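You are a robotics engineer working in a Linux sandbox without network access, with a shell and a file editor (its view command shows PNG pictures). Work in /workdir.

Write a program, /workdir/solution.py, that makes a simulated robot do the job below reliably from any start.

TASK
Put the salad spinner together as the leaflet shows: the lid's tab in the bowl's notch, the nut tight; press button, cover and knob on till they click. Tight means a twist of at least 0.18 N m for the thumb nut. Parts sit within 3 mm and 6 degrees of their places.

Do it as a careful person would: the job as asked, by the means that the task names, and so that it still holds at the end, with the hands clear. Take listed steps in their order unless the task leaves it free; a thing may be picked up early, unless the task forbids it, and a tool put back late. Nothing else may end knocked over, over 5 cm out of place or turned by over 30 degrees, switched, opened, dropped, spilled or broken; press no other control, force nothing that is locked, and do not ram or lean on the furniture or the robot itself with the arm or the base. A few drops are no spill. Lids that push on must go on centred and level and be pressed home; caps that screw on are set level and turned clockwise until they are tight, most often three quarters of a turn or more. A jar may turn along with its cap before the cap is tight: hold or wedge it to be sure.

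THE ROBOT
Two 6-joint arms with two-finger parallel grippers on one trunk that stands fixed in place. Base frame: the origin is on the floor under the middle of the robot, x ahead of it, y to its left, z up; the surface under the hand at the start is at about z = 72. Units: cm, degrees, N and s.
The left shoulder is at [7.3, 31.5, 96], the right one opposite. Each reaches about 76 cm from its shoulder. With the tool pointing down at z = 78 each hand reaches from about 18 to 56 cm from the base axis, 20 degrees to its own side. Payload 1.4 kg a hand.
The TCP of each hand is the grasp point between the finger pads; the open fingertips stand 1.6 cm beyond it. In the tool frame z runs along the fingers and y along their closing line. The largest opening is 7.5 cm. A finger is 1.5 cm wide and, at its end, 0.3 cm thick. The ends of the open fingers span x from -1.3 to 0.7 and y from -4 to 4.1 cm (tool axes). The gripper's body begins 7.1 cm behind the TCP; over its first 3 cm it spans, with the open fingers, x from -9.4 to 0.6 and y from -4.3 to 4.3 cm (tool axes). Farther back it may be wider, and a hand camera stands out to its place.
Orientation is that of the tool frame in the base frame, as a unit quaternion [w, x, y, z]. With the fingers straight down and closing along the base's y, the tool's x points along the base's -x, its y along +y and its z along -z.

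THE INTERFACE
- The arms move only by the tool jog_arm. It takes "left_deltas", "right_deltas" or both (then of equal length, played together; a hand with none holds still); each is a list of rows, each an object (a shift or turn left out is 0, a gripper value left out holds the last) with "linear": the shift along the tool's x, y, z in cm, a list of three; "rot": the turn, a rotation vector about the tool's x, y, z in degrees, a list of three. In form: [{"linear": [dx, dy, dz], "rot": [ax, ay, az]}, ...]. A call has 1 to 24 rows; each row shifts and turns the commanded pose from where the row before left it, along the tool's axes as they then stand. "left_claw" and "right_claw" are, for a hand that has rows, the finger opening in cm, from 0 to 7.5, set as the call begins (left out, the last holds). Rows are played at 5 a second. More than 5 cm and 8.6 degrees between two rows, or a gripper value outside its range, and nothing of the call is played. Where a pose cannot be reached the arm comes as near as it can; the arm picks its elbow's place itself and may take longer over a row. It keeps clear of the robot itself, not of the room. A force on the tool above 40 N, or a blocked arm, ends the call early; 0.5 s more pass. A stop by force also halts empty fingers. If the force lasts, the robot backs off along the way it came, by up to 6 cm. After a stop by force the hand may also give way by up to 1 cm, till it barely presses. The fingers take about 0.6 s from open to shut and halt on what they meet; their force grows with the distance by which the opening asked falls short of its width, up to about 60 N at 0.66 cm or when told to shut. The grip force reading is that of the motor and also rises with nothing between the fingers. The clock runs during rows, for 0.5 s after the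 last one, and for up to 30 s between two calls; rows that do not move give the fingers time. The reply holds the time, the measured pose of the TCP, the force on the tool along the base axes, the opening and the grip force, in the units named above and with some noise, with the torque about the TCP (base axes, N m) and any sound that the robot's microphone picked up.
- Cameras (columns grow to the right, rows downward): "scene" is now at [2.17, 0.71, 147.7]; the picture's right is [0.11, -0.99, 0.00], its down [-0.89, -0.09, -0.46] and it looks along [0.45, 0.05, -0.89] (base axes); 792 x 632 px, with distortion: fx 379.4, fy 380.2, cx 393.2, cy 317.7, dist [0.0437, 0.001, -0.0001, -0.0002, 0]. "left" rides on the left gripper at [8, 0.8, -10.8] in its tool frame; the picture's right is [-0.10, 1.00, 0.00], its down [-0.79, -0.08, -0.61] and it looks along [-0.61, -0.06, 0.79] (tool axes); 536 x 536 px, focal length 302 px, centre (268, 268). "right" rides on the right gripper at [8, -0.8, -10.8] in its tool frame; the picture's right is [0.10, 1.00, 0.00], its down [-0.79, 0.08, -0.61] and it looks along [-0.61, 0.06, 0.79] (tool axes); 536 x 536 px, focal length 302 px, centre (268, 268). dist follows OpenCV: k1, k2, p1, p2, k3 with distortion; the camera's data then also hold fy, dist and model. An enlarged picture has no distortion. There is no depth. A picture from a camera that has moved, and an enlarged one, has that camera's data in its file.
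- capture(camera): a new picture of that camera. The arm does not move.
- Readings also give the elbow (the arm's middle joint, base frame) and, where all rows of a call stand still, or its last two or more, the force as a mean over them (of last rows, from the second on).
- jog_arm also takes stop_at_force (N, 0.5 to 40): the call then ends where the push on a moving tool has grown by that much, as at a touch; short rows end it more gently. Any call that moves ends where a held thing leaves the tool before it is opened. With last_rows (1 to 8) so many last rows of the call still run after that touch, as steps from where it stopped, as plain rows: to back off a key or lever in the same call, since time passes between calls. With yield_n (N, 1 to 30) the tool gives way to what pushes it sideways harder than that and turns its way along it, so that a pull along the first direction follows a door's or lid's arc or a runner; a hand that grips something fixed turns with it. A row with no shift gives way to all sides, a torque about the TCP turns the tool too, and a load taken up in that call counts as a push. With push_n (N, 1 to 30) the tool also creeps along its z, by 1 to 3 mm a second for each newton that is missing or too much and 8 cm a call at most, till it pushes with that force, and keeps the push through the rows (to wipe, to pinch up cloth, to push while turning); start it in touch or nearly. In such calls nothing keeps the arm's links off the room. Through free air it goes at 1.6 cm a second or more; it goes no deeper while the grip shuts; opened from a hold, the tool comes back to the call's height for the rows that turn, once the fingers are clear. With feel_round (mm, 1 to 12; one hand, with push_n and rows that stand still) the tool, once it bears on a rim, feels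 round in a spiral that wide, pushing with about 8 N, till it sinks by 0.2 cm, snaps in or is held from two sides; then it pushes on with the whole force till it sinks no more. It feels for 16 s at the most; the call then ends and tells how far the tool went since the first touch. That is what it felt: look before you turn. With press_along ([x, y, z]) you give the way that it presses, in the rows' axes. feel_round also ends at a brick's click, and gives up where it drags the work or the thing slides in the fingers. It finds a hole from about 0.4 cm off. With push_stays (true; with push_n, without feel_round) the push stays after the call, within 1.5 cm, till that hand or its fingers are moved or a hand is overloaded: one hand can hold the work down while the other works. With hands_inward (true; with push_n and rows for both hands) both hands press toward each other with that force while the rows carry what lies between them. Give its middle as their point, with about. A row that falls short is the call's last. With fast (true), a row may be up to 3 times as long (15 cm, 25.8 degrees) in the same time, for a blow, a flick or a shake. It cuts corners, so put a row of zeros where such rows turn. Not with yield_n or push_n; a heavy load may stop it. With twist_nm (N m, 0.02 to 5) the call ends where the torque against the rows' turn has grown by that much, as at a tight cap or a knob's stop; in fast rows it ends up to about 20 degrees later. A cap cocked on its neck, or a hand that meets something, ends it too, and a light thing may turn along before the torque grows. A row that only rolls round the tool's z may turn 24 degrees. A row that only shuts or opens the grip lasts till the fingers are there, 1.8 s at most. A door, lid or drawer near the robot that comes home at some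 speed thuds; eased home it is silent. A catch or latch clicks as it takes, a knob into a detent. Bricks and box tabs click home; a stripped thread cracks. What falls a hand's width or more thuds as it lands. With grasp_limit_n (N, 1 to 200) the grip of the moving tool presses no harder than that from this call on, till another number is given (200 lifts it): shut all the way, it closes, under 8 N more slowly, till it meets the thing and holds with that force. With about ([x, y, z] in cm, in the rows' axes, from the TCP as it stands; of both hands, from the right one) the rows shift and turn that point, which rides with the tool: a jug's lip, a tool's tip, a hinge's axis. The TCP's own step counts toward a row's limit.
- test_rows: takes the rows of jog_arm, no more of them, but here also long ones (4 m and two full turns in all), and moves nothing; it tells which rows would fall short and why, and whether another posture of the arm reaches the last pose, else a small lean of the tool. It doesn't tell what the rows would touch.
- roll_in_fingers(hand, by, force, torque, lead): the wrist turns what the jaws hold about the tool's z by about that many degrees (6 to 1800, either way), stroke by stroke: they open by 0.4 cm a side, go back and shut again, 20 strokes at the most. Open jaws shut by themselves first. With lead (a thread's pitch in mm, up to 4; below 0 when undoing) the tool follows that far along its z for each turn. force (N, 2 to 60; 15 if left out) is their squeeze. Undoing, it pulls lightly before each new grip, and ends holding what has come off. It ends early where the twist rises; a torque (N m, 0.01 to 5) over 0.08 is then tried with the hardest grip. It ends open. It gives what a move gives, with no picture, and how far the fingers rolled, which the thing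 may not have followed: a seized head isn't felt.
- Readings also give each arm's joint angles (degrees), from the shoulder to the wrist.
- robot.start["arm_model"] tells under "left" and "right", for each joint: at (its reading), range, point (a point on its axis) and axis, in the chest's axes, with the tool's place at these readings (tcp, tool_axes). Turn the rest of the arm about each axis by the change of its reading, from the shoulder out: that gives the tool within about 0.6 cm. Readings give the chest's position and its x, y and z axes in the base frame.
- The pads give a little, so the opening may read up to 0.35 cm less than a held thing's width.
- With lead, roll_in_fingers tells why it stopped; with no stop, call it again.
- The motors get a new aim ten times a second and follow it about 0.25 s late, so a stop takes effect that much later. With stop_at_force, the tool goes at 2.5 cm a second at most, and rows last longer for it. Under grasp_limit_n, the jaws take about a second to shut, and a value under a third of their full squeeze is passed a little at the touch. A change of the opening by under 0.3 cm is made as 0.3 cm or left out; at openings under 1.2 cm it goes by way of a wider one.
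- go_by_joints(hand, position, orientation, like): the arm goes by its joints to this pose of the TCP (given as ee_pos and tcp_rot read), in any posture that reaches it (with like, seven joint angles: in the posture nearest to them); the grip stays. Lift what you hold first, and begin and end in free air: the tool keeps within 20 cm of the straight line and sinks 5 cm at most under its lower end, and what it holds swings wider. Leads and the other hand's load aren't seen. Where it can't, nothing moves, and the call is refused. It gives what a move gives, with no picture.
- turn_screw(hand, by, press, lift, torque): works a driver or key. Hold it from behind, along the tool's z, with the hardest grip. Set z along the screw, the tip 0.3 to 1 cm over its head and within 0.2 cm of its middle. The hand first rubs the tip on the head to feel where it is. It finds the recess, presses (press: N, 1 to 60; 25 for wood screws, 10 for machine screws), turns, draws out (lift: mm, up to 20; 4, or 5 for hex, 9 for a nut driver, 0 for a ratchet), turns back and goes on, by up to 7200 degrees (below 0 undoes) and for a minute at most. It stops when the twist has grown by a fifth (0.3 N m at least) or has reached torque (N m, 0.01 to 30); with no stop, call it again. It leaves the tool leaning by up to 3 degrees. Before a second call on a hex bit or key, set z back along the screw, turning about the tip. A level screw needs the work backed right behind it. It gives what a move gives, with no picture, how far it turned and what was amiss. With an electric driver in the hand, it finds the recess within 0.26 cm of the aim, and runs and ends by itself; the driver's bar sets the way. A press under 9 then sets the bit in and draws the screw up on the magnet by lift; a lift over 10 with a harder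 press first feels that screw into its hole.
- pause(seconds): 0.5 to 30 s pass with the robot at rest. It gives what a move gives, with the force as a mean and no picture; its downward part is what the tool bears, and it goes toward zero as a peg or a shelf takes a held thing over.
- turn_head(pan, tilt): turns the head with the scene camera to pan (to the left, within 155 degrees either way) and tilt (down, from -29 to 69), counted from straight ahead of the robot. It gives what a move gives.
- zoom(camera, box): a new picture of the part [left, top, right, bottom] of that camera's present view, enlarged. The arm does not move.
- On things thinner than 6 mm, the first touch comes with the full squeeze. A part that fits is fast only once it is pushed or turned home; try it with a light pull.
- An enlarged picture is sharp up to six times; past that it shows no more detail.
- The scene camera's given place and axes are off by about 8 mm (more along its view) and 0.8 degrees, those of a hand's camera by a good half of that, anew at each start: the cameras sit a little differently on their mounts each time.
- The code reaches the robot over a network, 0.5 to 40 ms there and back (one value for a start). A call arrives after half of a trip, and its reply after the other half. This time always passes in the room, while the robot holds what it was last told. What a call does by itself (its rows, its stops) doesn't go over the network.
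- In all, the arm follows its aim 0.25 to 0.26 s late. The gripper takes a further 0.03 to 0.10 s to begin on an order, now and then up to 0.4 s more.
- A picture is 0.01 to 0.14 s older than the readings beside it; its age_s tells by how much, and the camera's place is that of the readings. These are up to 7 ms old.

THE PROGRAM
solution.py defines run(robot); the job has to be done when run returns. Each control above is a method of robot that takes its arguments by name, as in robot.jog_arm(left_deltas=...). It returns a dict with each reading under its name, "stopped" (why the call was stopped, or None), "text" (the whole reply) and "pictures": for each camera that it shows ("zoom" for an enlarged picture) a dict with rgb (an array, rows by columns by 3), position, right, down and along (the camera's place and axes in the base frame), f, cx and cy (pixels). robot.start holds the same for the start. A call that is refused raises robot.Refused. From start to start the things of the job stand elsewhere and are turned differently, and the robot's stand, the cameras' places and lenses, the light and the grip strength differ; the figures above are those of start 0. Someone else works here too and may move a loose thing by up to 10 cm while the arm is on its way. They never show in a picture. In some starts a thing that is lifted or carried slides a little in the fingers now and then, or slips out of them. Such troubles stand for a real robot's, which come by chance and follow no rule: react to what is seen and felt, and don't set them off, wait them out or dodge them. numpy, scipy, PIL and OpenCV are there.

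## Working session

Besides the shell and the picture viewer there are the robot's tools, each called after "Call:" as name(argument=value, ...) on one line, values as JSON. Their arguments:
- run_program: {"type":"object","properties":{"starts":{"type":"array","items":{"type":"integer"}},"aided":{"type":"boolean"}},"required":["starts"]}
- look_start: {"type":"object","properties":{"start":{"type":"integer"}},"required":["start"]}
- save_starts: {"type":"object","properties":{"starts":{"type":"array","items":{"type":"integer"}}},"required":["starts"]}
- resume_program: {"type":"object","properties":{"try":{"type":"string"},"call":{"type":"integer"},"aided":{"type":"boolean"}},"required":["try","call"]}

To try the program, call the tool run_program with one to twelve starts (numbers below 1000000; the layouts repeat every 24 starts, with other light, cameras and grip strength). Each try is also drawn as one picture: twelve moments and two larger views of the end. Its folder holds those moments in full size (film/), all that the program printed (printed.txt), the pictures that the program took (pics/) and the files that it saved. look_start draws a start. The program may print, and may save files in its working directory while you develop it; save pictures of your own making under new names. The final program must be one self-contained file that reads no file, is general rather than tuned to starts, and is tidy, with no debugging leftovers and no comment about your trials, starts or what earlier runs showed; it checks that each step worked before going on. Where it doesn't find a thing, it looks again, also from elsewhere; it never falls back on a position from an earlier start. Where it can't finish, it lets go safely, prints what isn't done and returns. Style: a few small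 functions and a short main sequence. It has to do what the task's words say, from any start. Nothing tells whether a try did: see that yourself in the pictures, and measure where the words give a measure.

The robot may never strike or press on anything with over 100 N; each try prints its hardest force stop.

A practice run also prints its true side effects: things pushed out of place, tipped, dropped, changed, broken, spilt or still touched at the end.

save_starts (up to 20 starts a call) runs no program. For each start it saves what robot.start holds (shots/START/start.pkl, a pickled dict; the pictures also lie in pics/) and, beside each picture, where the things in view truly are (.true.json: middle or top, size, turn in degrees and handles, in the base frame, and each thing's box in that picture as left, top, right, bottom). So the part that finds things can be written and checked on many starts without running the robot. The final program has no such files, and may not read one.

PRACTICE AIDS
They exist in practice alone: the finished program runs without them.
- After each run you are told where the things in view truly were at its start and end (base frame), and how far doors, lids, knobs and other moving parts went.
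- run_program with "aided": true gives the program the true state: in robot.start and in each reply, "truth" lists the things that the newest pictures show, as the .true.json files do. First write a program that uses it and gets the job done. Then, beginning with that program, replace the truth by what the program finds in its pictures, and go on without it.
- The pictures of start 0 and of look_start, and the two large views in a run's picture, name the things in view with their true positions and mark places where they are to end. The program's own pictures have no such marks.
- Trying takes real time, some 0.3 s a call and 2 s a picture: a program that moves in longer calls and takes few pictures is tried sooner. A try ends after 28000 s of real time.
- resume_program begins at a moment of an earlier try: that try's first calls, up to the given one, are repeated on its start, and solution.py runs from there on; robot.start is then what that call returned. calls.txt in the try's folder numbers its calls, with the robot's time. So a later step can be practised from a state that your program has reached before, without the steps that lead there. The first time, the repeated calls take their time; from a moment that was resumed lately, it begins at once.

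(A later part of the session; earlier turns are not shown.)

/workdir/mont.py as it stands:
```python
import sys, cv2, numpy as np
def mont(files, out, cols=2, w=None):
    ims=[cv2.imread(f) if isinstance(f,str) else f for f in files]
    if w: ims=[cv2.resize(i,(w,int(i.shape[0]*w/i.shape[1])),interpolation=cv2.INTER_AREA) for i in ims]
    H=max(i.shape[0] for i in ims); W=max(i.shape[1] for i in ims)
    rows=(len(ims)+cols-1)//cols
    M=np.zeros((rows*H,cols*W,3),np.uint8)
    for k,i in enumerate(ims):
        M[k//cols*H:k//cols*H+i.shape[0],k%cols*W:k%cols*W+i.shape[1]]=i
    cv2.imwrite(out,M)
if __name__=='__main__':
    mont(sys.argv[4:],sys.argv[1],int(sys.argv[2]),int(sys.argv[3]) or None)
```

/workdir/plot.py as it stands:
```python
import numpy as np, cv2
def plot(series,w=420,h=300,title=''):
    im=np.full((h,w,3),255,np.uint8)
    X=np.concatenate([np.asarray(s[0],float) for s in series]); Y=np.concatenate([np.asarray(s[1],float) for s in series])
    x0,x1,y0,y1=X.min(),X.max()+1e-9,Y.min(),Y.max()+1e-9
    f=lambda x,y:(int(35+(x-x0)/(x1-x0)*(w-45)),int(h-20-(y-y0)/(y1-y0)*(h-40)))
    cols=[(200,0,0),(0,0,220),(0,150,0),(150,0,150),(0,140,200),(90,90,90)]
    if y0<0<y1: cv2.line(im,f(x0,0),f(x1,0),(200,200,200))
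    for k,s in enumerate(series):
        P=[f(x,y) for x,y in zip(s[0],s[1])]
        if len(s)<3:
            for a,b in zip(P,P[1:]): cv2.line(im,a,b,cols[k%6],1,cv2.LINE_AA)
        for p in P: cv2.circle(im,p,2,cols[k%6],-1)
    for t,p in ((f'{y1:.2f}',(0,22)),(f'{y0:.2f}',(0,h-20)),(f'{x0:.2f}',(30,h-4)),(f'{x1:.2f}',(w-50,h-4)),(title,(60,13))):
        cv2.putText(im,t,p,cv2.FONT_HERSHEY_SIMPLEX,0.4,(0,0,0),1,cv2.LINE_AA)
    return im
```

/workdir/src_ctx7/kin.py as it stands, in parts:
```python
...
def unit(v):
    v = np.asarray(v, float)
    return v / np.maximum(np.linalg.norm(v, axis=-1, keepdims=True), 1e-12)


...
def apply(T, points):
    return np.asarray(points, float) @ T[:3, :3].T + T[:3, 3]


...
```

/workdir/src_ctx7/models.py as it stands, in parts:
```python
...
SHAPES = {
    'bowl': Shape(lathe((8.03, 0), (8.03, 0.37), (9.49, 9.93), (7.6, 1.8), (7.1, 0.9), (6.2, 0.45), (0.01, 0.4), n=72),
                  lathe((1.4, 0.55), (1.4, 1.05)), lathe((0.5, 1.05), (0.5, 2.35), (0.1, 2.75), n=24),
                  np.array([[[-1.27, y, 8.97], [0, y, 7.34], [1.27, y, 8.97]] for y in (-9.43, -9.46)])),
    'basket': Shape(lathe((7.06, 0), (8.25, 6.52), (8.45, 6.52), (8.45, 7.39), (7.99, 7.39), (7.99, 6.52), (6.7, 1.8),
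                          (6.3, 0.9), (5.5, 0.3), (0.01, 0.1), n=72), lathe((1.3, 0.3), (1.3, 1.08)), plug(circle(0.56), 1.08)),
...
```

```bash
cd /workdir && sed -n 290,600p src/job.py; cat src/debug.py
```

```text
        arm.pin(pose(guess[:3, 3]), pose(T[:3, 3]))
        arm.held = inv(arm.pose) @ T

    def register(self, arm, part, wide):
        """Measure the hand against the lid, or close to the knob against the crank, in a picture of the part. Gives that picture."""
        mark = self.parts['crank'] if part.name == 'knob' and not wide else self.lid
        view = arm.look(apply(part.pose, part.shape.points), 20 if wide else 3.5 if mark is self.lid else 5)
        shape, blockers = mark.shape, self.blockers(mark)
        score, T = fit(view, shape, mark.pose, blockers, (12, 6, 3, 1.5), (0.5, 2) if wide else (0.2, 0.25))
        if wide or score < 0.5:
            score, T = max([(score, T)] + search(view, shape, [mark.pose], 2.5, None, blockers, doubt=(1, 3)), key=first)
            score, T = polish(view, shape, T, blockers, (0.5, 2))
        dbg('  lid', score, twist(mark.pose, T))
        if score < 0.4:
            dbg_view('lost lid: %.2f' % score, view, [(shape, T)], blockers)
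            raise Mishap('the %s is out of sight' % mark.name)
        arm.pin(T, mark.pose)
        return view.moved(mark.pose @ inv(T))

    def watch_small(self, arm, wide):
        """Measure the hand against the lid, and the part in the hand, in one picture."""
        part, mate = arm.load, self.parts[arm.load.mate]
        part.pose = arm.pose @ arm.held
        view = self.register(arm, part, wide)
        if not wide:
            self.gauge(arm, view, False)
        if wide and mate.name == 'crank':
            score, T = fit(view, mate.shape, mate.pose, self.blockers(mate), (12, 6, 3, 1.5), (0.2, 3))
            dbg('  mate', score, twist(mate.pose, T))
            mate.pose = T if score > 0.45 else mate.pose
        dbg_view('held %s' % part.name, view, [(part.shape, arm.pose @ arm.held)] + self.blockers(part)[:-1], [arm.blocker()])

    def watch(self, move, wide=False):
        """Where the held part is from its seat, in the arm's axes."""
        arm = move.arm
        (self.watch_big if arm.load.big else self.watch_small)(arm, wide)
        arm.load.pose = arm.pose @ arm.held
        move.goal = self.seat(arm.load, move.goal)
        return -arm.error(move.goal @ inv(arm.held), arm.held[:3, 3])

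    def over(self, move, height, outward=0.0, aside=0.0, spin=0.0):
        """The tool pose that holds the part over its seat, with the elbow as it will be at the seat."""
        arm = move.arm
        q = np.clip(arm.joints(move.goal @ turn(z=spin) @ inv(arm.held)), STEADY, HIGH)
        T = arm.place(arm.lifted(q, arm.held[:3, 3], height))
        return pose(move.goal[:3, 3] + rot([0, 0, q[0]]) @ [outward, aside, height] - apply(T, arm.held[:3, 3])) @ T

    def align(self, move, height, tolerance, aside, spin):
        """Hold the part a little over the height, so that the shoulder's arc brings it down just inward of its place."""
        arm, point = move.arm, move.arm.held[:3, 3]
        limits = np.array([max(tolerance, 0.08), tolerance, max(tolerance, 0.2), *[1.2 if arm.load.shape.radius > 4 else 2.5] * 2, 1.2 if arm.load.period else 8])
        arm.slide(self.over(move, height + 0.55, spin=spin), point, free=False)
        slope = np.divide(*arm.jacobian(point)[[0, 2], 1])
        for _ in range(9):
            self.watch(move)
            target = self.over(move, height + 0.35, 0.35 * slope - 0.04, aside, spin)
            miss = arm.error(target, point)
            miss[0] -= slope * miss[2]
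            dbg('  align', -miss)
            if np.all(np.abs(miss) < 1.3 * limits) or not arm.nudge(target, limits, point):
                break
        return 0.35 - miss[2]

    def sink(self, move, height):
        """Lower the part to this height over its seat, if it goes easily."""
        arm, point = move.arm, move.arm.held[:3, 3]
        for _ in range(4):
            excess = -arm.error(self.over(move, height), point)[2]
            if excess > 0.1:
                arm.step(arm.lifted(arm.q, point, -min(excess + 0.1, 1)) - arm.q, free=False)
        return self.watch(move)

    def enter(self, move, height, tolerance):
        """Sink the part well past the height where it meets its mate."""
        arm, past = move.arm, max(height - 0.75, move.arm.load.drop)
        for aside, spin in zip((0, 0, 1, -1, 0, 0, 2, -2, 0, 0, 1, -1), (0, 0, 1, -1, 2, -2, 0, 0, 3, -3, 4, -4)):
            gap = self.align(move, height, tolerance, 0.04 * aside, spin * arm.load.play)
            arm.peck(gap, gap + min(0.4, height - past), arm.held[:3, 3])
            after = self.sink(move, past)
            dbg('  PECK', arm.load.name, height, 'to', after)
            if after[2] < past + 0.2 and np.linalg.norm(after[:2]) < tolerance + 0.35:
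                return True
        return False

    def put(self, part, move):
        arm = move.arm
        self.travel(arm, self.over(move, part.gates[0][0] + 1.5))
        self.watch(move, wide=True)
        arm.settle(self.over(move, part.gates[0][0] + 1.2), (0.3, 0.3, 0.4, 0.6, 0.6, 0.6), arm.held[:3, 3], 3)
        for height, tolerance in part.gates:
            if not self.enter(move, height, tolerance):
                raise Mishap('it would not go on')
        after = self.sink(move, part.drop - 0.3)
        dbg('  down', after)
        dbg_checkpoint(self, 'down ' + part.name, move)
        if part.name in ('button', 'cover', 'knob'):
            self.press(move)
        part.fast = arm.clicked or part.name == 'nut'
        self.let_go(arm, 0.4 if part.name == 'basket' else 1.0)
        part.pose = move.goal
        self.inspect(part, move)

    def press(self, move):
        arm, rest = move.arm, move.arm.q
        for force in (3, 6, 9, 12, 15, 18, 22, 26, 30, 34):
            if arm.clicked:
                break
            arm.send(arm.bearing(rest, force, arm.held[:3, 3]))
            dbg('  press', force, DBG['moves'][-1]['ft_force'], DBG['moves'][-1]['moment'], 'dq', arm.q - rest)
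        arm.send(arm.bearing(rest, 2, arm.held[:3, 3]))
        if not arm.clicked:
            raise Mishap('it did not click')

    def see_nut(self, arm, nut, view):
        """Find the nut on the axle, and take the hand's bearings from it. Gives how far it is over its seat."""
        score, T = match(view, nut, [nut.pose], 1.0, (0.5, 0.5), [arm.blocker()])
        dbg('  nut', score, (T - nut.pose)[:3, 3], 'height', T[2, 3] - self.seats(nut)[0][2, 3] + THREAD)
        dbg_view('nut: %.2f' % score, view, [(nut.shape, T)], [arm.blocker()])
        if score < 0.5:
            raise Mishap('it is out of sight')
        nut.pose = pose([*nut.pose[:2, 3], T[2, 3]])
        arm.pin(pose(T[:3, 3]), nut.pose)
        return T[2, 3] - self.seats(nut)[0][2, 3] + THREAD

    def stroke(self, arm, helper, nut):
        """Turn the open hand back, grip the nut and turn it. Gives whether it got tight."""
        path = arm.arc(apply(nut.pose, 0.85 * UP))
        arm.go(*map(arm.place, path[:np.abs(path - arm.q)[:, 5].argmin() + 1:9][::-1]))
        self.see_nut(arm, nut, arm.look(apply(nut.pose, nut.shape.points), 1.5))
        path = arm.arc(apply(nut.pose, 0.85 * UP))
        arm.settle(arm.place(path[0]), (0.2, 0.12, 0.2, 3, 3, 3), TIP, 4)
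        arm.relax()
        dbg('     at', len(path), arm.error(arm.place(path[0]), TIP)[:3], 'shim', apply(arm.shim, nut.pose[:3, 3]) - nut.pose[:3, 3])
        if np.abs(arm.error(arm.place(path[0]), TIP)[:3]).max() > 0.35:
            return False
        arm.grip(0, 200)
        tight = 2.2 < arm.opening < 2.62 and arm.screw(path, TIGHT, helper)
        dbg_truth('nut', 'bowl', 'crank arm')
        arm.relax()
        arm.grip(4.2)
        return tight

    def hold_down(self, arm):
        """Bear on the lid with the shut fingers, clear of the button, so that the bowl stays where it is."""
        spot = self.lid.pose @ hand_pose((-7.2, -3.2, 0), 10, 55) @ pose(-TIP)
        arm.grip(0)
        self.travel(arm, rise(6) @ spot)
        self.register(arm, self.lid, True)
        arm.slide(rise(1.2) @ spot, TIP)
        arm.touch_down(rise(-1.5) @ spot)
        rest = arm.q
        dbg('  touched', arm.error(spot, TIP))
        for force in (5, 10, 15):
            arm.send(arm.bearing(rest, force, TIP))
            dbg('  hold', force, DBG['moves'][-1]['ft_force'], arm.error(spot, TIP))

    def tighten(self, nut):
        """Turn the nut till the twist stops it; at the next call, see that it is down. Gives whether it is."""
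        helper, arm = self.arms
        if not nut.tight:
            self.hold_down(helper)
        path = arm.arc(apply(nut.pose, 3.5 * UP))
        arm.grip(4.2)
        self.travel(arm, arm.place(path[len(path) // 2]))
        self.register(arm, nut, True)
        height = self.see_nut(arm, nut, self.register(arm, nut, False))
        if nut.tight:
            nut.tight = height < 0.15
            return nut.tight
        arm.slide(rise(-2.65) @ arm.pose, TIP)
        nut.tight = any(self.stroke(arm, helper, nut) for _ in range(40))
        return False

    def lay(self, part, arm, goal):
        """Set the held part down on the table."""
        self.travel(arm, rise(2.5) @ goal @ inv(arm.held))
        arm.touch_down(rise(-2.5) @ goal @ inv(arm.held))
        part.pose = arm.pose @ arm.held
        dbg('  laid', dbg_pose(part.pose), 'lowest', apply(part.pose, part.shape.points)[:, 2].min())
        self.let_go(arm, 1.2)

    def let_go(self, arm, spread):
        arm.relax()
        arm.grip(arm.opening + spread)
        arm.held = arm.load = None
        arm.slide(rise(2.5) @ arm.pose, free=False)

    def inspect(self, part, move):
        """Check that the part sits on its seat."""
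        if part.big:
            self.park(move.arm)
            view, blockers = self.head.look(apply(part.pose, part.shape.points), 1.5), self.blockers(part)
        else:
            view, blockers = self.register(move.arm, part, False), self.blockers(part)
        places = [move.goal] + [move.goal @ TIPPED] * (part.name == 'crank')
        score, T = match(view, part, places, 1.0, (0.5, 5), blockers, part.big)
        part.pose = min(places, key=lambda place: astray(T, place)[2])
        dbg('  INSPECT', part.name, score, dbg_pose(T), astray(T, part.pose), 'yaw', wrap(yaw_of(inv(move.goal) @ T), part.period or 1))
        dbg_view('inspect %s: %.2f' % (part.name, score), view, [(part.shape, T)], blockers)
        dbg_truth(part.name)
        if score < 0.4 or np.any(astray(T, part.pose) > ((0.6, 0.4, 2) if part.big else (0.25, 0.25, 8))):
            part.pose = T
            raise Mishap('it does not sit right')
        part.placed = True
        if part.name in ('small gear', 'large gear'):
            part.pose = part.pose @ turn(z=wrap(yaw_of(inv(part.pose) @ T), part.period))

    def clear(self, arm):
        """Put back what the hand still holds, and park it."""
        part, move = arm.load, arm.move
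        if part:
            part.fast = arm.clicked or part.name == 'nut' and np.all(astray(arm.pose @ arm.held, move.goal) < (0.4, 0.3, 10))
        if part and move.gripping() and not part.fast:
            arm.unpin()
            self.lay(part, arm, move.start if move.start[2, 3] < 78 else resting(part, turn(), *self.spots(part)[0][:2], BOARD))
        elif part or arm.shut:
            self.let_go(arm, 1.2)
        self.park(arm)

    def clear_hands(self):
        for arm in self.arms * 3:
            try:
                arm.parked or self.clear(arm)
            except Mishap as mishap:
                print('while clearing the hands:', mishap)
                dbg('  MISHAP clearing', str(mishap))

    def mount(self, part):
        """Move the part to its seat, or else to where it can be taken better. Gives whether it is on."""
        self.refind(part)
        if part.fast and astray(part.pose, self.seats(part)[0])[0] < 1:
            part.pose, part.placed = self.seat(part, part.pose), True
            return True
        move = self.plan(part)
        self.take(part, move)
        dbg_checkpoint(self, 'held ' + part.name, move)
        if move.home:
            self.put(part, move)
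        else:
            self.lay(part, move.arm, move.goal)
        return part.placed

    def persist(self, step, part):
        """Repeat a step till it is done, with the hands cleared after each go."""
        for _ in range(8):
            done = False
            try:
                self.track()
                done = step(part)
            except Mishap as mishap:
                print('%s: %s; trying again' % (part.name, mishap))
                dbg('  MISHAP', part.name, str(mishap))
            self.clear_hands()
            if done:
                return
        raise Failure('no way was found to %s the %s' % (step.__name__, part.name))

    def assemble(self):
        for part in self.parts.values():
            if not part.placed:
                self.persist(self.mount, part)
                dbg_checkpoint(self, part.name)
            if part.name == 'cover':
                self.lid.shape = COVERED
            if part.name == 'nut' and not part.tight:
                self.persist(self.tighten, part)
                dbg_checkpoint(self, 'tight')

    def report(self):
        left = [part.name for part in self.parts.values() if not part.placed] + ['tightening the nut'] * (not self.parts['nut'].tight)
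        print('Not done: ' + ', '.join(left) if left else 'The spinner is together.')


def run(robot):
    job = Job(robot)
    try:
        job.survey()
        for arm in job.arms:
            job.calibrate(arm)
        dbg_checkpoint(job, 'survey')
        job.assemble()
    except (Failure, Mishap, robot.Refused) as trouble:
        print('Stopped:', trouble)
        dbg('  STOPPED', str(trouble))
        job.clear_hands()
    job.report()
import pickle, time, base64, os, traceback
np.set_printoptions(precision=2, suppress=True, linewidth=220)
DBG = dict(level=LEVEL_VALUE, t=0.0, calls=0, views=[], moves=[], robot=None, t0=time.time(), stop=STOP_VALUE, log=open('log.txt', 'w'))


def dbg(*args, level=1):
    if level <= DBG['level']:
        print('%4d %4.0f' % (DBG['calls'], DBG['t']), *[('%.2f' % a if isinstance(a, float) else a) for a in args], flush=True, file=DBG['log'])


def dbg_pose(T):
    return '(%.2f %.2f %.2f t%.1f y%.1f)' % (*T[:3, 3], tilt(T), yaw_of(T))


def dbg_reply(arm, reply):
    DBG['moves'].append(dict(call=DBG['calls'], side=arm.side, aim=inverse(arm.side, arm.aim), q=arm.q, load=arm.load and arm.load.name,
                             **{k[len(arm.side) + 1:]: v for k, v in reply.items() if k.startswith(arm.side + '_')}))


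def dbg_view(name, view, items, blockers=(), only=True):
    if not only:
        return
    small = view.rgb[:, :, ::-1].copy()
    for n, (sh, T) in enumerate(items):
        P, _ = outline(view, sh, T, [x for m, x in enumerate(items) if m != n] + list(blockers), 350)
        for u in view.project(apply(T, P))[0]:
            cv2.circle(small, (int(u[0] * 16), int(u[1] * 16)), 12, [(255, 0, 0), (255, 0, 255), (255, 255, 0), (0, 0, 255)][n % 4], -1, cv2.LINE_AA, 4)
    text = '%d %s' % (DBG['calls'], name)
    cv2.putText(small, text, (3, 18), 0, 0.6, (0, 0, 0), 3); cv2.putText(small, text, (3, 18), 0, 0.6, (255, 255, 255), 1)
    cv2.imwrite('v%04d_%s.jpg' % (DBG['calls'], name.split(':')[0].replace(' ', '_')), small, [1, 80])
    names = {id(s): n for n, s in SHAPES.items()}
    DBG['views'].append(dict(call=DBG['calls'], name=name, camera=view.camera, f=view.f, centre=view.centre, items=[(names.get(id(s)), T) for s, T in items],
                             blockers=[(names.get(id(s)), T) for s, T in blockers], arms=[(a.pose, a.opening, a.q) for a in DBG['job'].arms]))


def dbg_truth(*names):
    found = ['%s %s t%s y%s' % (t['name'].split()[-1], t['centre'], t.get('tilt'), t.get('yaw')) for t in DBG['robot'].last.get('truth', []) if any(n in t['name'] for n in names)]
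    if found:
        dbg('   TRUTH', ' | '.join(found))


class DbgRobot:
    def __init__(self, robot, start=None):
        self._r, self.start, self.Refused, self.last = robot, start or robot.start, robot.Refused, robot.start

    def __getattr__(self, name):
        f = getattr(self._r, name)

        def call(**kw):
            DBG['calls'] += 1
            r = self.last = f(**kw)
            DBG['t'] = r.get('t', DBG['t'])
            known = ('t:', 'left_', 'right_', 'chest', 'head pan', 'truth')
            extra = [l[:200] for l in r['text'].splitlines() if l.strip() and not l.startswith(known) and not any(w in l for w in ('joints allow', 'stops so far', 'of its own'))]
            if extra:
                dbg('   REPLY', name, extra)
            return r
        return call


def dbg_checkpoint(job, name, move=None):
    start = dict(DBG['robot'].start)
    start['pictures'] = {k: {**v, 'rgb': v['rgb'].shape} for k, v in start['pictures'].items()}
    start.pop('truth', None); start.pop('arm_model', None); start['text'] = ''
    simple = lambda o: {k: v for k, v in vars(o).items() if k not in ('robot', 'camera', 'reply', 'move', 'load') and isinstance(v, (np.ndarray, float, int, bool, str, type(None)))}
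    state = dict(start=start, calls=DBG['calls'], head=(job.head.pose, job.head.camera.f, job.head.camera.centre, job.head.camera.size), arms=[simple(a) for a in job.arms],
                 parts={n: dict(pose=p.pose, placed=p.placed, fast=p.fast, tight=p.tight) for n, p in job.parts.items()}, name=name,
                 move=move and (move.arm.load.name, move.arm.side, move.grip, move.width, move.goal, move.start, move.home))
    pickle.dump(state, open('ck_%s.pkl' % name.replace(' ', '_'), 'wb'))
    dbg('== checkpoint', name, 'real %.0f' % (time.time() - DBG['t0']), 'cpu %.0f' % time.process_time())
    if name.replace(' ', '_') == DBG['stop']:
        raise KeyboardInterrupt


def dbg_begin(job):
    DBG['job'] = job


def dbg_main(run_job):
    def run(robot):
        try:
            if RESUME_VALUE:
                state = pickle.loads(base64.b64decode(RESUME_VALUE))
                start = state['start']
                start['pictures'] = {k: {**v, 'rgb': np.zeros(v['rgb'], np.uint8)} for k, v in start['pictures'].items()}
                r = DBG['robot'] = DbgRobot(robot, start)
                DBG['calls'] = state['calls']
                job = Job(r)
                job.head = Head.__new__(Head)
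                job.head.camera = Camera(r, 'scene', start['pictures']['scene'])
                job.head.pose, job.head.camera.f, job.head.camera.centre, job.head.camera.size = state['head']
                for a, s in zip(job.arms, state['arms']):
                    vars(a).update(s)
                for n, s in state['parts'].items():
                    vars(job.parts[n]).update(s)
                DBG['job'] = job
                job.bowl.placed = True
                job.move = None
                if state.get('move'):
                    n, side, grip, width, goal, start, home = state['move']
                    arm = job.arms[side == 'right']
                    arm.load, job.move = job.parts[n], Move(0, arm, grip, width, start, goal, home)
                    arm.move = job.move
                    if 'experiment' not in globals():
                        job.put(arm.load, job.move) if home else job.lay(arm.load, arm, goal)
                        job.park(arm)
                        dbg_checkpoint(job, n)
                (experiment if 'experiment' in globals() else Job.assemble)(job)
            else:
                DBG['robot'] = DbgRobot(robot)
                run_job(DBG['robot'])
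        except KeyboardInterrupt:
            print('stopped early')
        except Exception:
            print(traceback.format_exc()[-300:]); dbg(traceback.format_exc())
        finally:
            pickle.dump(DBG['views'], open('views.pkl', 'wb'))
            pickle.dump(DBG['moves'], open('moves.pkl', 'wb'))
            print('real time %.0f s, cpu %.0f s, calls %d' % (time.time() - DBG['t0'], time.process_time(), DBG['calls']))
    return run


run = dbg_main(run)
```

```bash
cd /workdir && cp -r src src_ctx8 && cat ed.py dev.py an35.py lg.sh show.py; W=200 ./lg.sh 049_start0 429 705 | grep -v "step\|peck" | cut -c1-200
```

```text
def edit(p,*pairs):
    p='/workdir/src/'+p+'.py'; s=open(p).read()
    for a,b in pairs:
        assert s.count(a)==1,(a,s.count(a))
        s=s.replace(a,b)
    open(p,'w').write(s)
import pickle,sys,glob,json,time,os
_src=lambda *n:exec(compile(''.join(open(f'/workdir/src/{k}.py').read() for k in n),'src','exec'),globals())
_src('kin','vis')
from mont import mont
from plot import plot
np.set_printoptions(precision=2,suppress=True,linewidth=200)
def draw(view,items,blockers=(),k=1.0,txt=None,flip=False,gain=1.0):
    im=cv2.resize(np.clip(view.rgb[:,:,::-1]*float(gain),0,255).astype(np.uint8),None,fx=k,fy=k,interpolation=cv2.INTER_CUBIC if k>1 else cv2.INTER_AREA)
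    for n,(sh,T) in enumerate(items):
        P,_=outline(view,sh,T,[x for m,x in enumerate(items) if m!=n]+list(blockers),900)
        for u in (view.project(apply(T,P))[0]+0.5)*k-0.5: cv2.circle(im,(int(u[0]*16),int(u[1]*16)),10,[(255,0,0),(255,0,255),(255,255,0),(0,0,255)][n%4],-1,cv2.LINE_AA,4)
    if flip: im=im[::-1,::-1].copy()
    if txt: cv2.putText(im,txt,(3,14),0,0.45,(0,0,0),3); cv2.putText(im,txt,(3,14),0,0.45,(255,255,255),1)
    return im
def surveys(): return {int(f.split('start')[1].split('/')[0]):pickle.load(open(f,'rb')) for f in sorted(glob.glob('/workdir/runs/01[012]_start*/log.pkl'))}

NAMES={'bowl':'spinner bowl','basket':'spinner basket','drive plate':'drive plate','lid':'spinner lid','bush':'bearing bush','small gear':'small gear','large gear':'large gear','button':'brake button','cover':'gear cover','crank':'crank arm','nut':'thumb nut','knob':'crank knob'}
ORI={'crank':(-2.6,0,-1.3),'lid':(0,0.2,-2.25),'drive plate':(0,0,-1.55)}
def true_poses(n,t):
    o=pose(ORI.get(n,(0,0,-t['size'][2]/2))); y=t.get('yaw',-90)
    if not t.get('tilt'): return [pose(t['centre'])@turn(z=y)@o]
    out=[]
    for a in range(0,360,15):
        R=turn(z=a)@turn(y=t['tilt']); b=np.arange(0,360,2.0)
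        e=[abs(wrap(np.degrees(np.arctan2(*(R@turn(z=k))[1::-1,0]))-y)) for k in b]
        out.append(pose(t['centre'])@R@turn(z=b[np.argmin(e)])@o)
    return out
def load_run(run):
    """views of a run: dict call -> (View, record)"""
    d=glob.glob(f'/workdir/runs/{run}*')[0]; calls=[int(l.split()[0]) for l in open(d+'/calls.txt') if l.split()[-1]=='zoom']
    pics=sorted(glob.glob(d+'/pics/*_zoom.png'),key=lambda f:int(f.split('/')[-1].split('_')[0])); m=dict(zip(calls[::-1],pics[::-1]))
    recs={r['call']:r for r in pickle.load(open(d+'/views.pkl','rb'))}
    def get(call):
        r=recs[call]; return View(dict(rgb=cv2.imread(m[call])[:,:,::-1],f=r['f'],cx=r['centre'][0]+0.5,cy=r['centre'][1]+0.5),r['camera']),r
    return recs,get
def state(run,name): return pickle.load(open(glob.glob(f'/workdir/runs/{run}*/ck_{name}.pkl')[0],'rb'))
def dp(T): return '(%.2f %.2f %.2f t%.1f y%.1f)' % (*T[:3, 3], tilt(T), yaw_of(T))
_src('models','parts','survey','arm','plan')
from dev import *
P=make_parts(); ims=[]
for run,calls in (('049_start4',(250,254,258)),('049_start10',(299,303,306))):
    recs,get=load_run(run)
    for c in calls:
        v,r=get(c); T=r['items'][0][1]; part=P['bush']; a=r['arms'][0]; bl=[(hand_shape(a[1],0.08),a[0])]
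        sc,T2=fit(v,part.shape,T,bl,(3,1.8),(0.2,8)); lk=likeness(v,'black')
        local,along=outline(v,part.shape,T2,bl); n,way,cl=edge_offsets(v,apply(T2,local),along@T2[:3,:3].T,1.8)
        print(run,c,'f %.0f'%v.f,'edge %.2f'%sc,'overlap %.2f'%overlap(v,part,T2,lk,bl),'clarity %.2f'%cl.mean(),'way rms %.2f'%np.sqrt(np.average(way**2,weights=cl)),'median',np.median(v.smooth.max(2)),'part',np.median(v.smooth.max(2)[silhouette(v,part.shape,T2)>0]))
        im=np.clip(v.rgb[:,:,::-1]*3.0,0,255).astype(np.uint8); e=cv2.Canny(lk.astype(np.uint8)*255,50,100); im[e>0]=(0,255,0)
        for u,k,w in zip(v.project(apply(T2,local))[0],cl,way): cv2.circle(im,tuple(u.round().astype(int)),1,(0,0,255) if k<0.5 else (255,0,255) if abs(w)>1 else (255,255,0),-1)
        ims.append(im)
mont(ims,'v/a.png',3)
#!/bin/bash
# lg.sh RUN [from] [to] : condensed log
awk -v a=${2:-0} -v b=${3:-99999} '$1>=a && $1<=b' /workdir/runs/$1*/log.txt | grep -v "  step\|  lid \|  held \|    peck\|  watch " | cut -c1-${W:-170}
"""python show.py RUN pattern|from-to [cols] [size]: montage of annotated views"""
import sys,glob,cv2,re
from mont import mont
run=glob.glob(f'/workdir/runs/{sys.argv[1]}*')[0]; fs=[]
for pat in sys.argv[2].split(','):
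    m=re.fullmatch(r'(\d+)(?:-(\d+))?',pat)
    fs+=[f for f in sorted(glob.glob(run+'/v*.jpg')) if (int(m[1])<=int(f.split('/')[-1][1:5])<=int(m[2] or m[1]) if m else pat in f.split('/')[-1])]
cols=int(sys.argv[3]) if len(sys.argv)>3 else 4; size=int(sys.argv[4]) if len(sys.argv)>4 else 400
n=cols*(1600//size) if len(sys.argv)<6 else int(sys.argv[5])
if len(fs)>n: fs=[fs[round(i*(len(fs)-1)/(n-1))] for i in range(n)]
ims=[cv2.imread(f) for f in fs]; ims=[cv2.resize(i,None,fx=size/i.shape[1],fy=size/i.shape[1],interpolation=cv2.INTER_AREA) for i in ims]
ims=[cv2.copyMakeBorder(i,0,size-i.shape[0],0,0,0) for i in ims]
mont(ims,'/workdir/v/a.png',cols); print(len(fs))
 429  441 == checkpoint button real 358 cpu 63
 430  441   track lid 0.84 [-0.01  0.04 -0.01 -0.13 -0.07  0.52]
 431  441   refind cover 0.96 (37.95 8.54 72.10 t0.0 y-75.8)
 432  441   plan cover left home cost 4.95 q [-23.94  33.91  35.79 -96.29 -30.35 -43.41] [-17.6   58.89 -39.91 -32.44 -37.7  -66.44] grip [-0.77  0.    3.33]
 437  452   sight cover 0.80 (38.18 8.40 72.48 t1.0 y-78.6) [ 0.37 -0.1   0.08  0.1   0.97 -2.82]
 441  456   sight cover 0.85 (38.37 8.47 72.56 t1.0 y-78.4) [ 0.19  0.07  0.08 -0.2   0.08  0.15]
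 445  458   sight cover 0.86 (38.32 8.44 72.55 t1.2 y-78.3) [-0.05 -0.03 -0.01  0.05  0.15  0.1 ]
 449  462   at grip [-0.02  0.06 -0.18 -1.05 -0.04  0.12]
 451  465   gripped 5.75 want 5.80 [-0.05  0.08 -0.21 -0.92  0.09  0.23]
 454  467 == checkpoint held cover real 384 cpu 68
 462  476   align [-0.35  0.13 -0.67  1.   -4.27  0.09]
 464  478   align [ 0.26  1.47  1.16 -0.62 -3.01  1.74]
 466  480   MISHAP cover the lid is out of sight
 477  494   laid (38.62 8.18 72.53 t1.2 y-78.5) lowest 72.44
 485  506   track lid 0.83 [ 0.03 -0.1  -0.01 -0.12 -0.07  0.28]
 486  506   refind cover 0.96 (38.22 8.34 72.10 t0.0 y-75.9)
 487  506   plan cover left home cost 5.38 q [ -22.13   34.68   38.22 -102.63  -34.77  -43.19] [-16.16  57.32 -35.1  -37.05 -42.68 -66.61] grip [-0.88  0.    3.26]
 492  516   sight cover 0.85 (38.47 8.23 72.43 t0.9 y-78.6) [ 0.4  -0.08  0.02  0.04  0.96 -2.69]
 496  520   sight cover 0.87 (38.66 8.24 72.50 t0.9 y-78.5) [ 0.19  0.01  0.08 -0.17 -0.02  0.12]
 499  522   sight cover 0.87 (38.66 8.25 72.51 t1.0 y-78.4) [-0.01  0.01  0.01  0.14  0.08  0.11]
 503  526   at grip [ 0.19  0.12  0.04 -0.91 -0.6   0.16]
 505  529   gripped 5.75 want 5.80 [ 0.23  0.13  0.01 -0.87 -0.82  0.02]
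 508  530 == checkpoint held cover real 441 cpu 77
 515  539   align [-0.11  0.01 -0.11  0.8  -0.    0.36]
 519  542   PECK cover 5.50 to [-0.18  0.12  4.61  1.17 -3.03  0.31]
 521  543   align [-0.34  0.07 -0.34  0.64  0.24  0.36]
 523  544   align [-0.12 -0.02 -0.29  0.1  -0.79  0.58]
 525  545   align [-0.14 -0.01  0.08  0.04 -0.8   0.55]
 529  547   PECK cover 2.60 to [-0.27  0.12  1.71  0.07 -0.85  0.6 ]
 531  548   align [-0.1  -0.05 -0.45  0.09 -1.06  0.55]
 533  550   align [ 0.18  0.05  0.49  0.32 -2.5   1.08]
 535  551   align [-0.01  0.08  0.11  0.41 -1.08  1.12]
 540  554   PECK cover 1.75 to [-0.27 -0.1   0.7  -0.13  0.15  0.98]
 542  555   align [-0.13  0.07 -0.23  0.52 -1.26  0.41]
 544  556   align [-0.07  0.05  0.09  0.38 -0.99  0.59]
 556  564   PECK cover 0.60 to [-0.17 -0.05  0.38 -0.09 -0.03  0.82]
 558  565   align [-0.04  0.09 -0.37  0.3  -0.16  1.08]
 560  566   align [-0.03  0.04  0.21  0.17 -1.1   0.68]
 572  575   PECK cover 0.60 to [-0.1   0.06  0.39 -0.23 -0.17  0.59]
 574  576   align [-0.05 -0.1  -0.41 -0.2  -0.09  1.05]
 576  577   align [-0.01  0.02 -0.11  0.19 -0.39  0.9 ]
 584  582   PECK cover 0.60 to [ 0.11 -0.06  0.28 -0.76 -0.24  0.71]
 589  585   down [ 0.12 -0.07  0.28 -1.01 -0.2   0.78]
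 589  585 == checkpoint down cover real 514 cpu 84
 590  586   press 3 [-6.4, 1.6, 4.7] [-0.09, -0.21, 0.11] dq [ 0.    0.14 -0.22  0.31  0.09  0.  ]
 591  587   press 6 [-3.3, 0.6, 7.9] [-0.11, -0.24, 0.07] dq [-0.02 -0.13  0.39  0.11  0.29  0.  ]
 592  588   press 9 [-5.9, 2.0, 10.2] [-0.19, -0.35, 0.13] dq [ 0.07 -0.02  0.4   0.21  0.19 -0.1 ]
 593  588   press 12 [-4.3, 1.3, 13.7] [-0.26, -0.42, 0.1] dq [ 0.02 -0.19  0.81  0.11  0.21 -0.2 ]
 594  589   press 15 [-6.7, 2.1, 17.4] [-0.3, -0.56, 0.14] dq [-0.01 -0.03  0.6   0.42  0.29 -0.3 ]
 595  590   press 18 [-4.5, 2.4, 21.3] [-0.32, -0.61, 0.15] dq [ 0.02 -0.13  0.89  0.41  0.3  -0.3 ]
 596  591   press 22 [-4.5, 3.1, 24.7] [-0.4, -0.75, 0.15] dq [ 0.01  0.35  0.48  1.21  0.4  -0.4 ]
 597  591   press 26 [-4.2, 1.1, 27.3] [-0.31, -0.75, 0.0] dq [ 0.02  0.97  0.7   1.32  0.5  -0.6 ]
 598  592    REPLY go_by_joints ['stopped (left hand): the arm was blocked; the commanded pose is now the measured one']
 598  592   MISHAP cover the left arm stopped (left hand): the arm was blocked; the commanded pose is now the measured one
 605  602   laid (38.75 8.07 72.45 t1.2 y-78.3) lowest 72.37
 613  613   track lid 0.84 [ 0.28  0.07 -0.01 -0.23  0.    0.1 ]
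 614  613   refind cover 0.95 (38.31 8.19 72.10 t0.0 y-75.7)
 615  613   plan cover left home cost 5.24 q [ -22.34   34.82   38.03 -102.87  -34.58  -42.73] [-16.    58.19 -36.75 -36.13 -42.72 -66.83] grip [-0.88  0.    3.26]
 620  624   sight cover 0.86 (38.54 8.03 72.44 t0.9 y-78.5) [ 0.38 -0.12  0.04  0.08  0.96 -2.74]
 624  628   sight cover 0.87 (38.74 8.08 72.51 t0.9 y-78.4) [ 0.2   0.05  0.07 -0.19 -0.    0.1 ]
 628  631   sight cover 0.88 (38.72 8.04 72.51 t1.0 y-78.3) [-0.03 -0.04 -0.01  0.07  0.07  0.06]
 632  635   at grip [-0.08  0.02 -0.09 -1.12  0.6   0.58]
 634  638   gripped 5.75 want 5.80 [-0.1   0.04 -0.2  -1.17  0.66  0.61]
 637  640 == checkpoint held cover real 571 cpu 90
 644  648   align [-0.15  0.04 -0.24  1.05 -0.12  0.39]
 646  650   PECK cover 5.50 to [-0.14  0.16  4.79  1.43 -3.59  0.31]
 649  651   align [ 0.03  0.04  0.01  0.89 -0.63  0.67]
 654  655   PECK cover 2.60 to [ 0.   -0.    1.62  1.03 -1.53  0.84]
 656  656   align [-0.31  0.03 -0.41  1.15  0.3   0.43]
 658  657   align [-0.07  0.03  0.53  0.97 -0.96  0.68]
 660  658   align [ 0.05 -0.06  0.19  0.77 -0.92  0.16]
 665  661   PECK cover 1.75 to [-0.16 -0.08  0.59  0.91 -0.86  0.15]
 667  662   align [-0.1   0.04 -0.39  1.3  -0.28  0.29]
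 669  663   align [ 0.02  0.09  0.16  1.33 -0.79  0.83]
 671  664   align [-0.03  0.15  0.08  1.07 -0.51  0.81]
 673  666   align [-0.01 -0.11 -0.13  0.76 -0.42  0.48]
 675  667   align [ 0.03  0.08 -0.09  0.97 -0.86  0.08]
 677  668   align [ 0.03 -0.03 -0.11  1.   -0.61  0.35]
 682  671   PECK cover 0.60 to [ 0.05 -0.06  0.15  0.65 -0.73  0.37]
 687  674   down [ 0.06 -0.06  0.14  0.56 -0.56  0.56]
 687  674 == checkpoint down cover real 615 cpu 96
 688  675   press 3 [-5.2, 0.8, 4.6] [-0.03, -0.02, 0.04] dq [ 0.05 -0.12  0.34  0.04  0.01 -0.01]
 689  676   press 6 [0.3, 1.0, 8.4] [-0.15, 0.08, 0.0] dq [ 0.01 -0.4   1.03 -0.28  0.11  0.08]
 690  676   press 9 [-1.0, 1.1, 10.8] [-0.13, 0.04, 0.0] dq [ 0.05 -0.28  0.96 -0.06  0.12  0.09]
 691  677   press 12 [-3.3, 1.8, 14.1] [-0.1, 0.0, -0.03] dq [ 0.06 -0.1   0.78  0.27  0.09  0.1 ]
 692  678   press 15 [-3.3, 0.3, 17.6] [-0.11, -0.11, 0.02] dq [ 0.07 -0.04  0.74  0.45  0.09  0.09]
 693  679   press 18 [0.1, 1.2, 21.1] [-0.12, -0.05, 0.0] dq [ 0.07 -0.18  1.17  0.35  0.2   0.09]
 694  679    REPLY go_by_joints ['heard: snap']
 694  679   press 22 [-1.2, 1.7, 24.9] [-0.18, -0.27, -0.02] dq [ 0.13  0.22  0.99  0.78  0.21 -0.01]
 700  684   INSPECT cover 0.83 (53.84 6.48 82.32 t0.1 y-89.4) [0.06 0.03 0.18] yaw 0.38
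 700  684    TRUTH cover [55.2, 5.7, 83.8] t0 y-90.0
 703  692 == checkpoint cover real 634 cpu 97
 704  692   track lid 0.84 [-0.05 -0.12 -0.   -0.1   0.02  0.24]
 705  692   refind crank 0.88 (35.87 -15.58 72.56 t13.9 y-65.8)
 705  692   plan crank right home cost 1.15 q [  11.44   24.27   65.9  -135.77   12.77   21.95] [ 33.05  47.65 -27.98 -53.4  -11.96 -17.04] grip [ 5.67 -0.64  2.79]
```

```bash
cd /workdir && awk '$1>=454 && $1<=467' runs/049_start0*/log.txt | cut -c1-190; python show.py 049_start0 454-467 3 530
```

```text
 454  467   held 0.94 [ 0.01  0.01  0.02  0.03 -0.13 -0.13] opening 5.75
 454  467 == checkpoint held cover real 384 cpu 68
 457  472   lid 0.70 [ 0.5  -0.36  0.8  -0.47  0.77 -2.11]
 462  476   lid 0.76 [ 0.35 -0.22  0.29 -0.04 -0.08  0.46]
 462  476   held 0.92 [ 0.   -0.01 -0.   -0.01 -0.    0.08] opening 5.75
 462  476   align [-0.35  0.13 -0.67  1.   -4.27  0.09]
 464  478   lid 0.88 [-1.88 -0.93 -2.49  1.9   3.77 -0.49]
 464  478   held 0.91 [ 0.   -0.01  0.   -0.02 -0.03 -0.01] opening 5.75
 464  478   align [ 0.26  1.47  1.16 -0.62 -3.01  1.74]
 466  480   lid 0.38 [ 1.17 -0.98  0.64 -2.42  1.89 -3.51]
 466  480   MISHAP cover the lid is out of sight
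5
```

View /workdir/v/a.png

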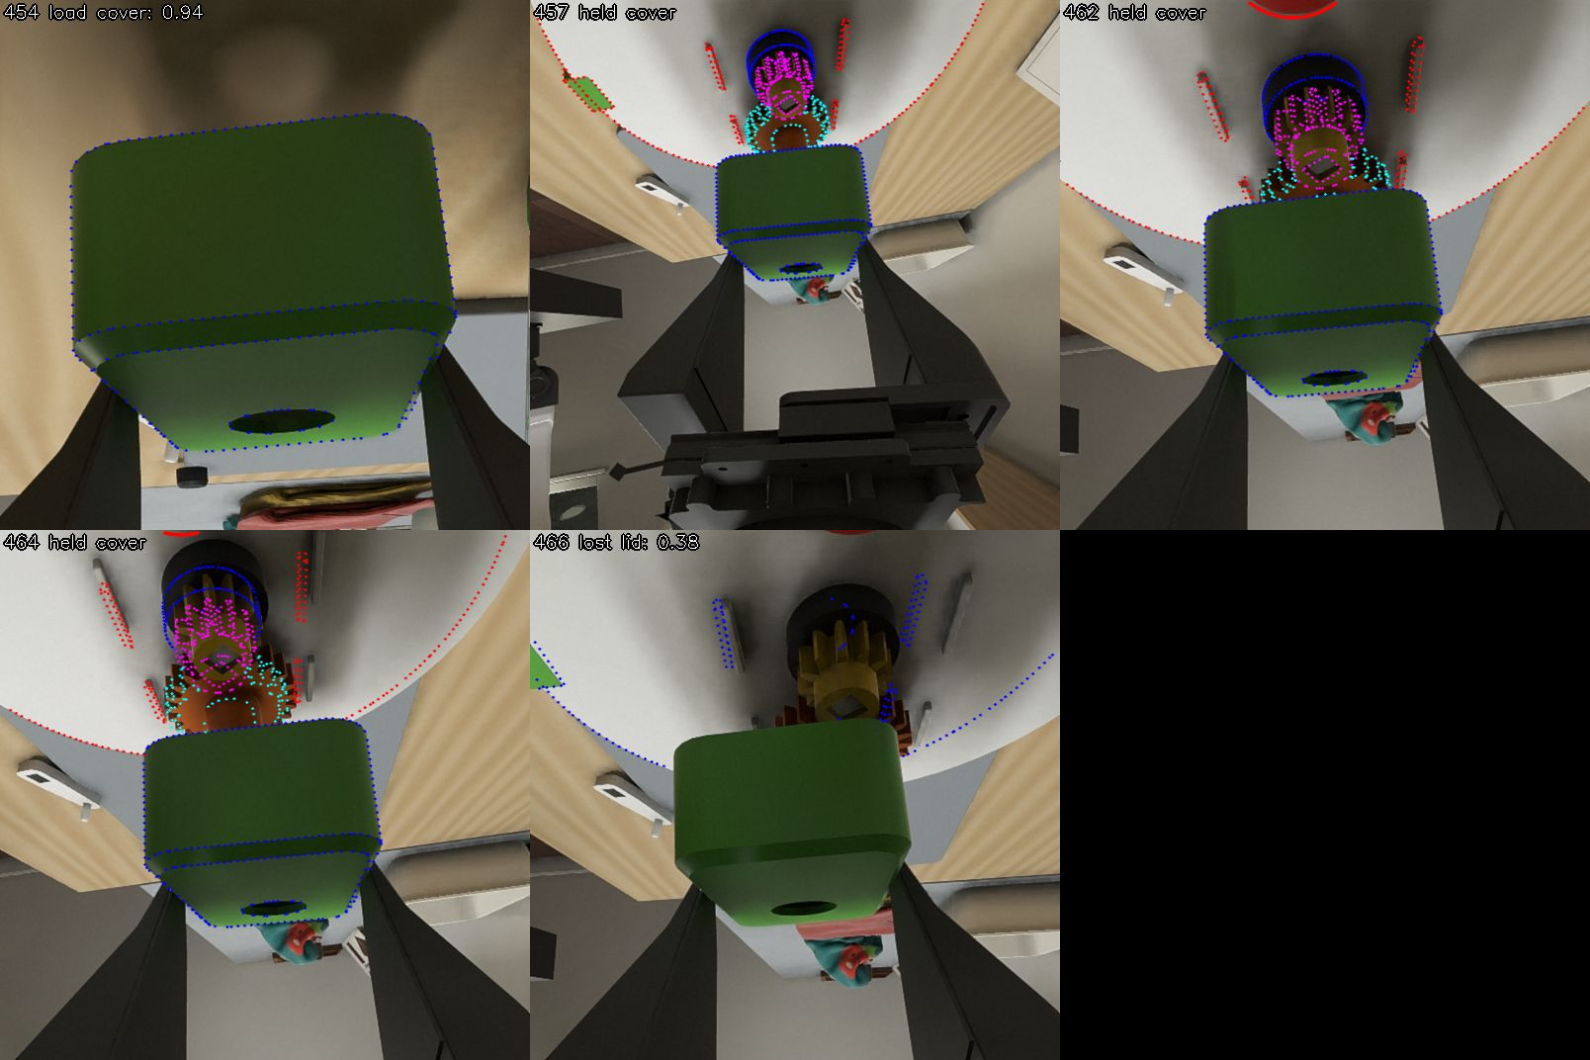

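```bash
cd /workdir && awk '$1>=80 && $1<=100' runs/049_start10*/log.txt | grep -v step | cut -c1-190; python show.py 049_start10 85-125 3 530 6
```

```text
  80   81   at grip [-0.02  0.03 -0.09  0.16 -1.52 -0.03]
  82   85   gripped 0.51 want 0.46 [-0.2   0.13 -0.07  0.79 -1.13 -0.28]
  84   86 == checkpoint held basket real 78 cpu 20
  87   90   watch basket 0.35 (57.63 -1.44 78.13 t4.9 y29.6) [ 2.87  0.41 -4.8  -1.54 -1.83 -0.17]
  87   90   MISHAP basket it has slipped
  98  102   laid (55.55 -22.08 72.53 t1.1 y4.8) lowest 72.40
6
```

View /workdir/v/a.png

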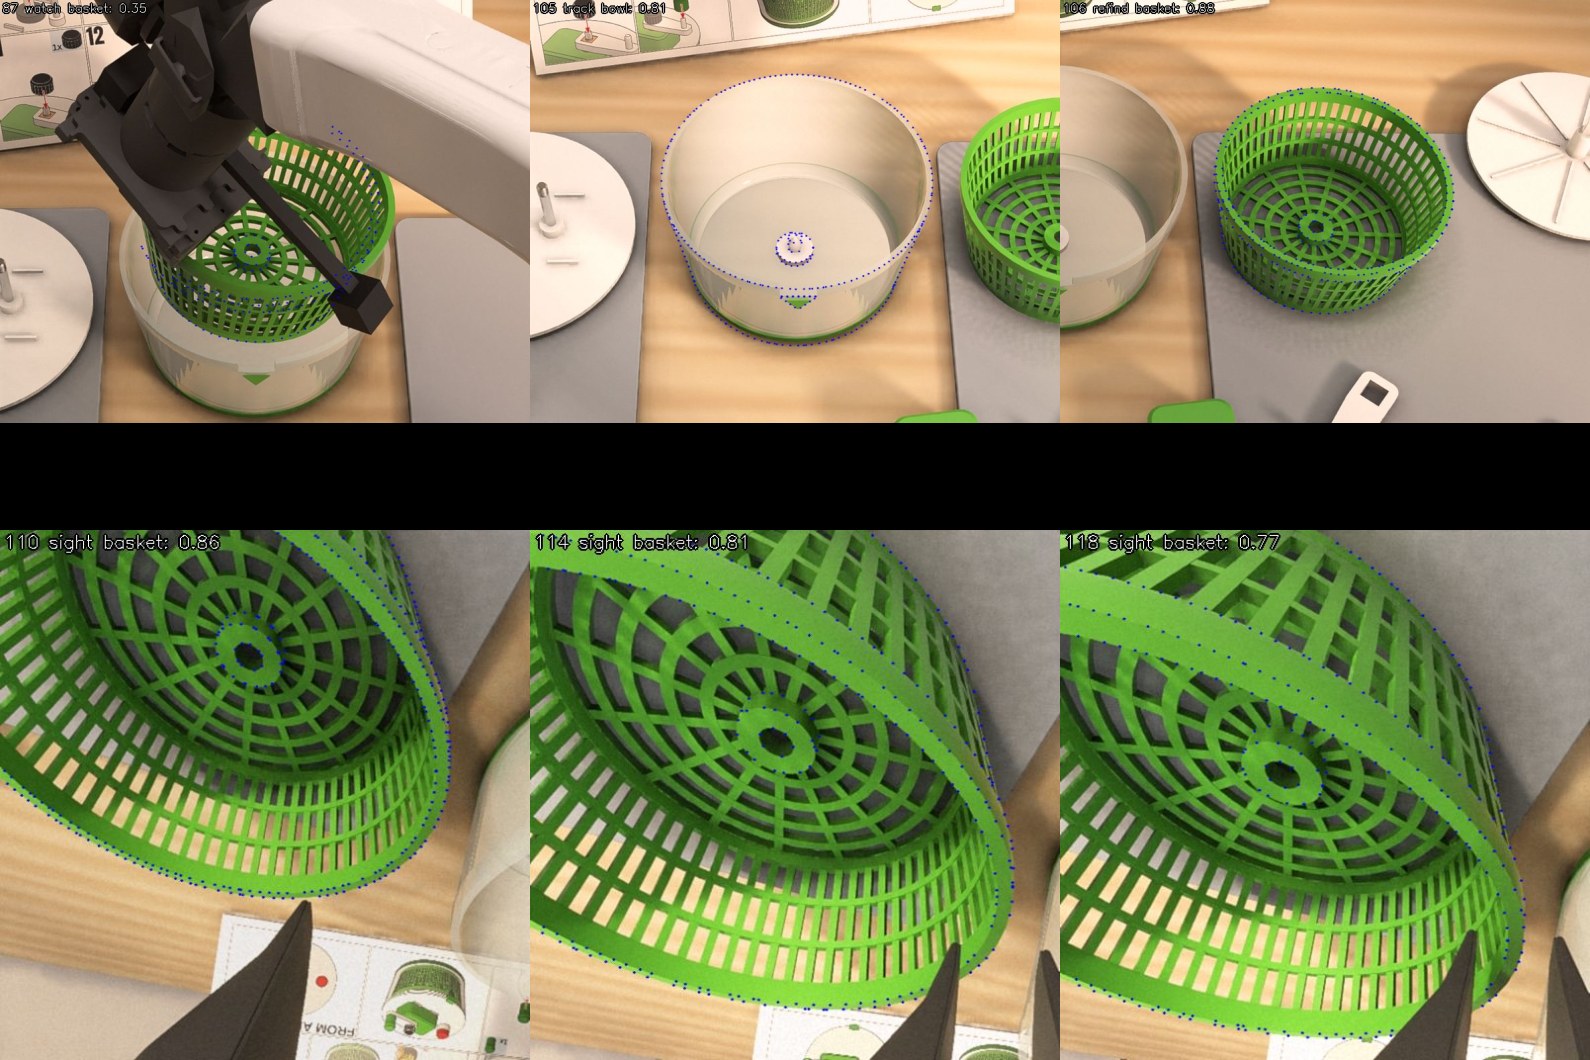

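```bash
cd /workdir && cat > an36.py <<'E'
from dev import *
rows=[]
for d in sorted(glob.glob('runs/0[34]*_start*')):
    if not os.path.exists(d+'/views.pkl'): continue
    try: recs=pickle.load(open(d+'/views.pkl','rb'))
    except Exception: continue
    last=None;grp=[]
    for r in recs:
        if r['name'].startswith('watch') and 'arms' in r:
            n=r['name'].split(':')[0][6:]; sc=float(r['name'].split(':')[1]); T=r['items'][0][1]; H=r['blockers'][0][1]
            eye=r['camera'][:3,3]; w=apply(H,[-4.4,0,-14]); c=apply(T,SHAPES[n].middle)
            dist=np.linalg.norm(np.cross(w-eye,unit(c-eye)))
            if last!=(n,) or r['call']-lastcall>25: grp=[]; rows.append((n,d[5:],r['call'],grp))
            grp.append((dist,sc)); last=(n,); lastcall=r['call']
for n in ('basket','drive plate','lid'):
    out=[(np.mean(g,0)[0],np.min(g,0)[1],np.mean(g,0)[1],len(g),d) for m,d,c,g in rows if m==n]
    print(n); print(' | '.join('%.1f %.2f %.2f n%d'%o[:4] for o in sorted(out)))
E
python an36.py
```

```text
basket
6.0 0.48 0.53 n7 | 6.6 0.46 0.51 n7 | 6.9 0.35 0.35 n1 | 6.9 0.45 0.50 n8 | 14.8 0.48 0.53 n8 | 16.9 0.79 0.83 n15
drive plate
5.1 0.76 0.77 n7 | 6.0 0.77 0.79 n9 | 6.9 0.76 0.78 n7 | 7.3 0.71 0.74 n7 | 7.3 0.72 0.75 n6
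lid
4.1 0.67 0.68 n8 | 5.3 0.76 0.77 n7 | 5.8 0.70 0.71 n7 | 6.1 0.76 0.76 n8 | 7.4 0.80 0.81 n6
```

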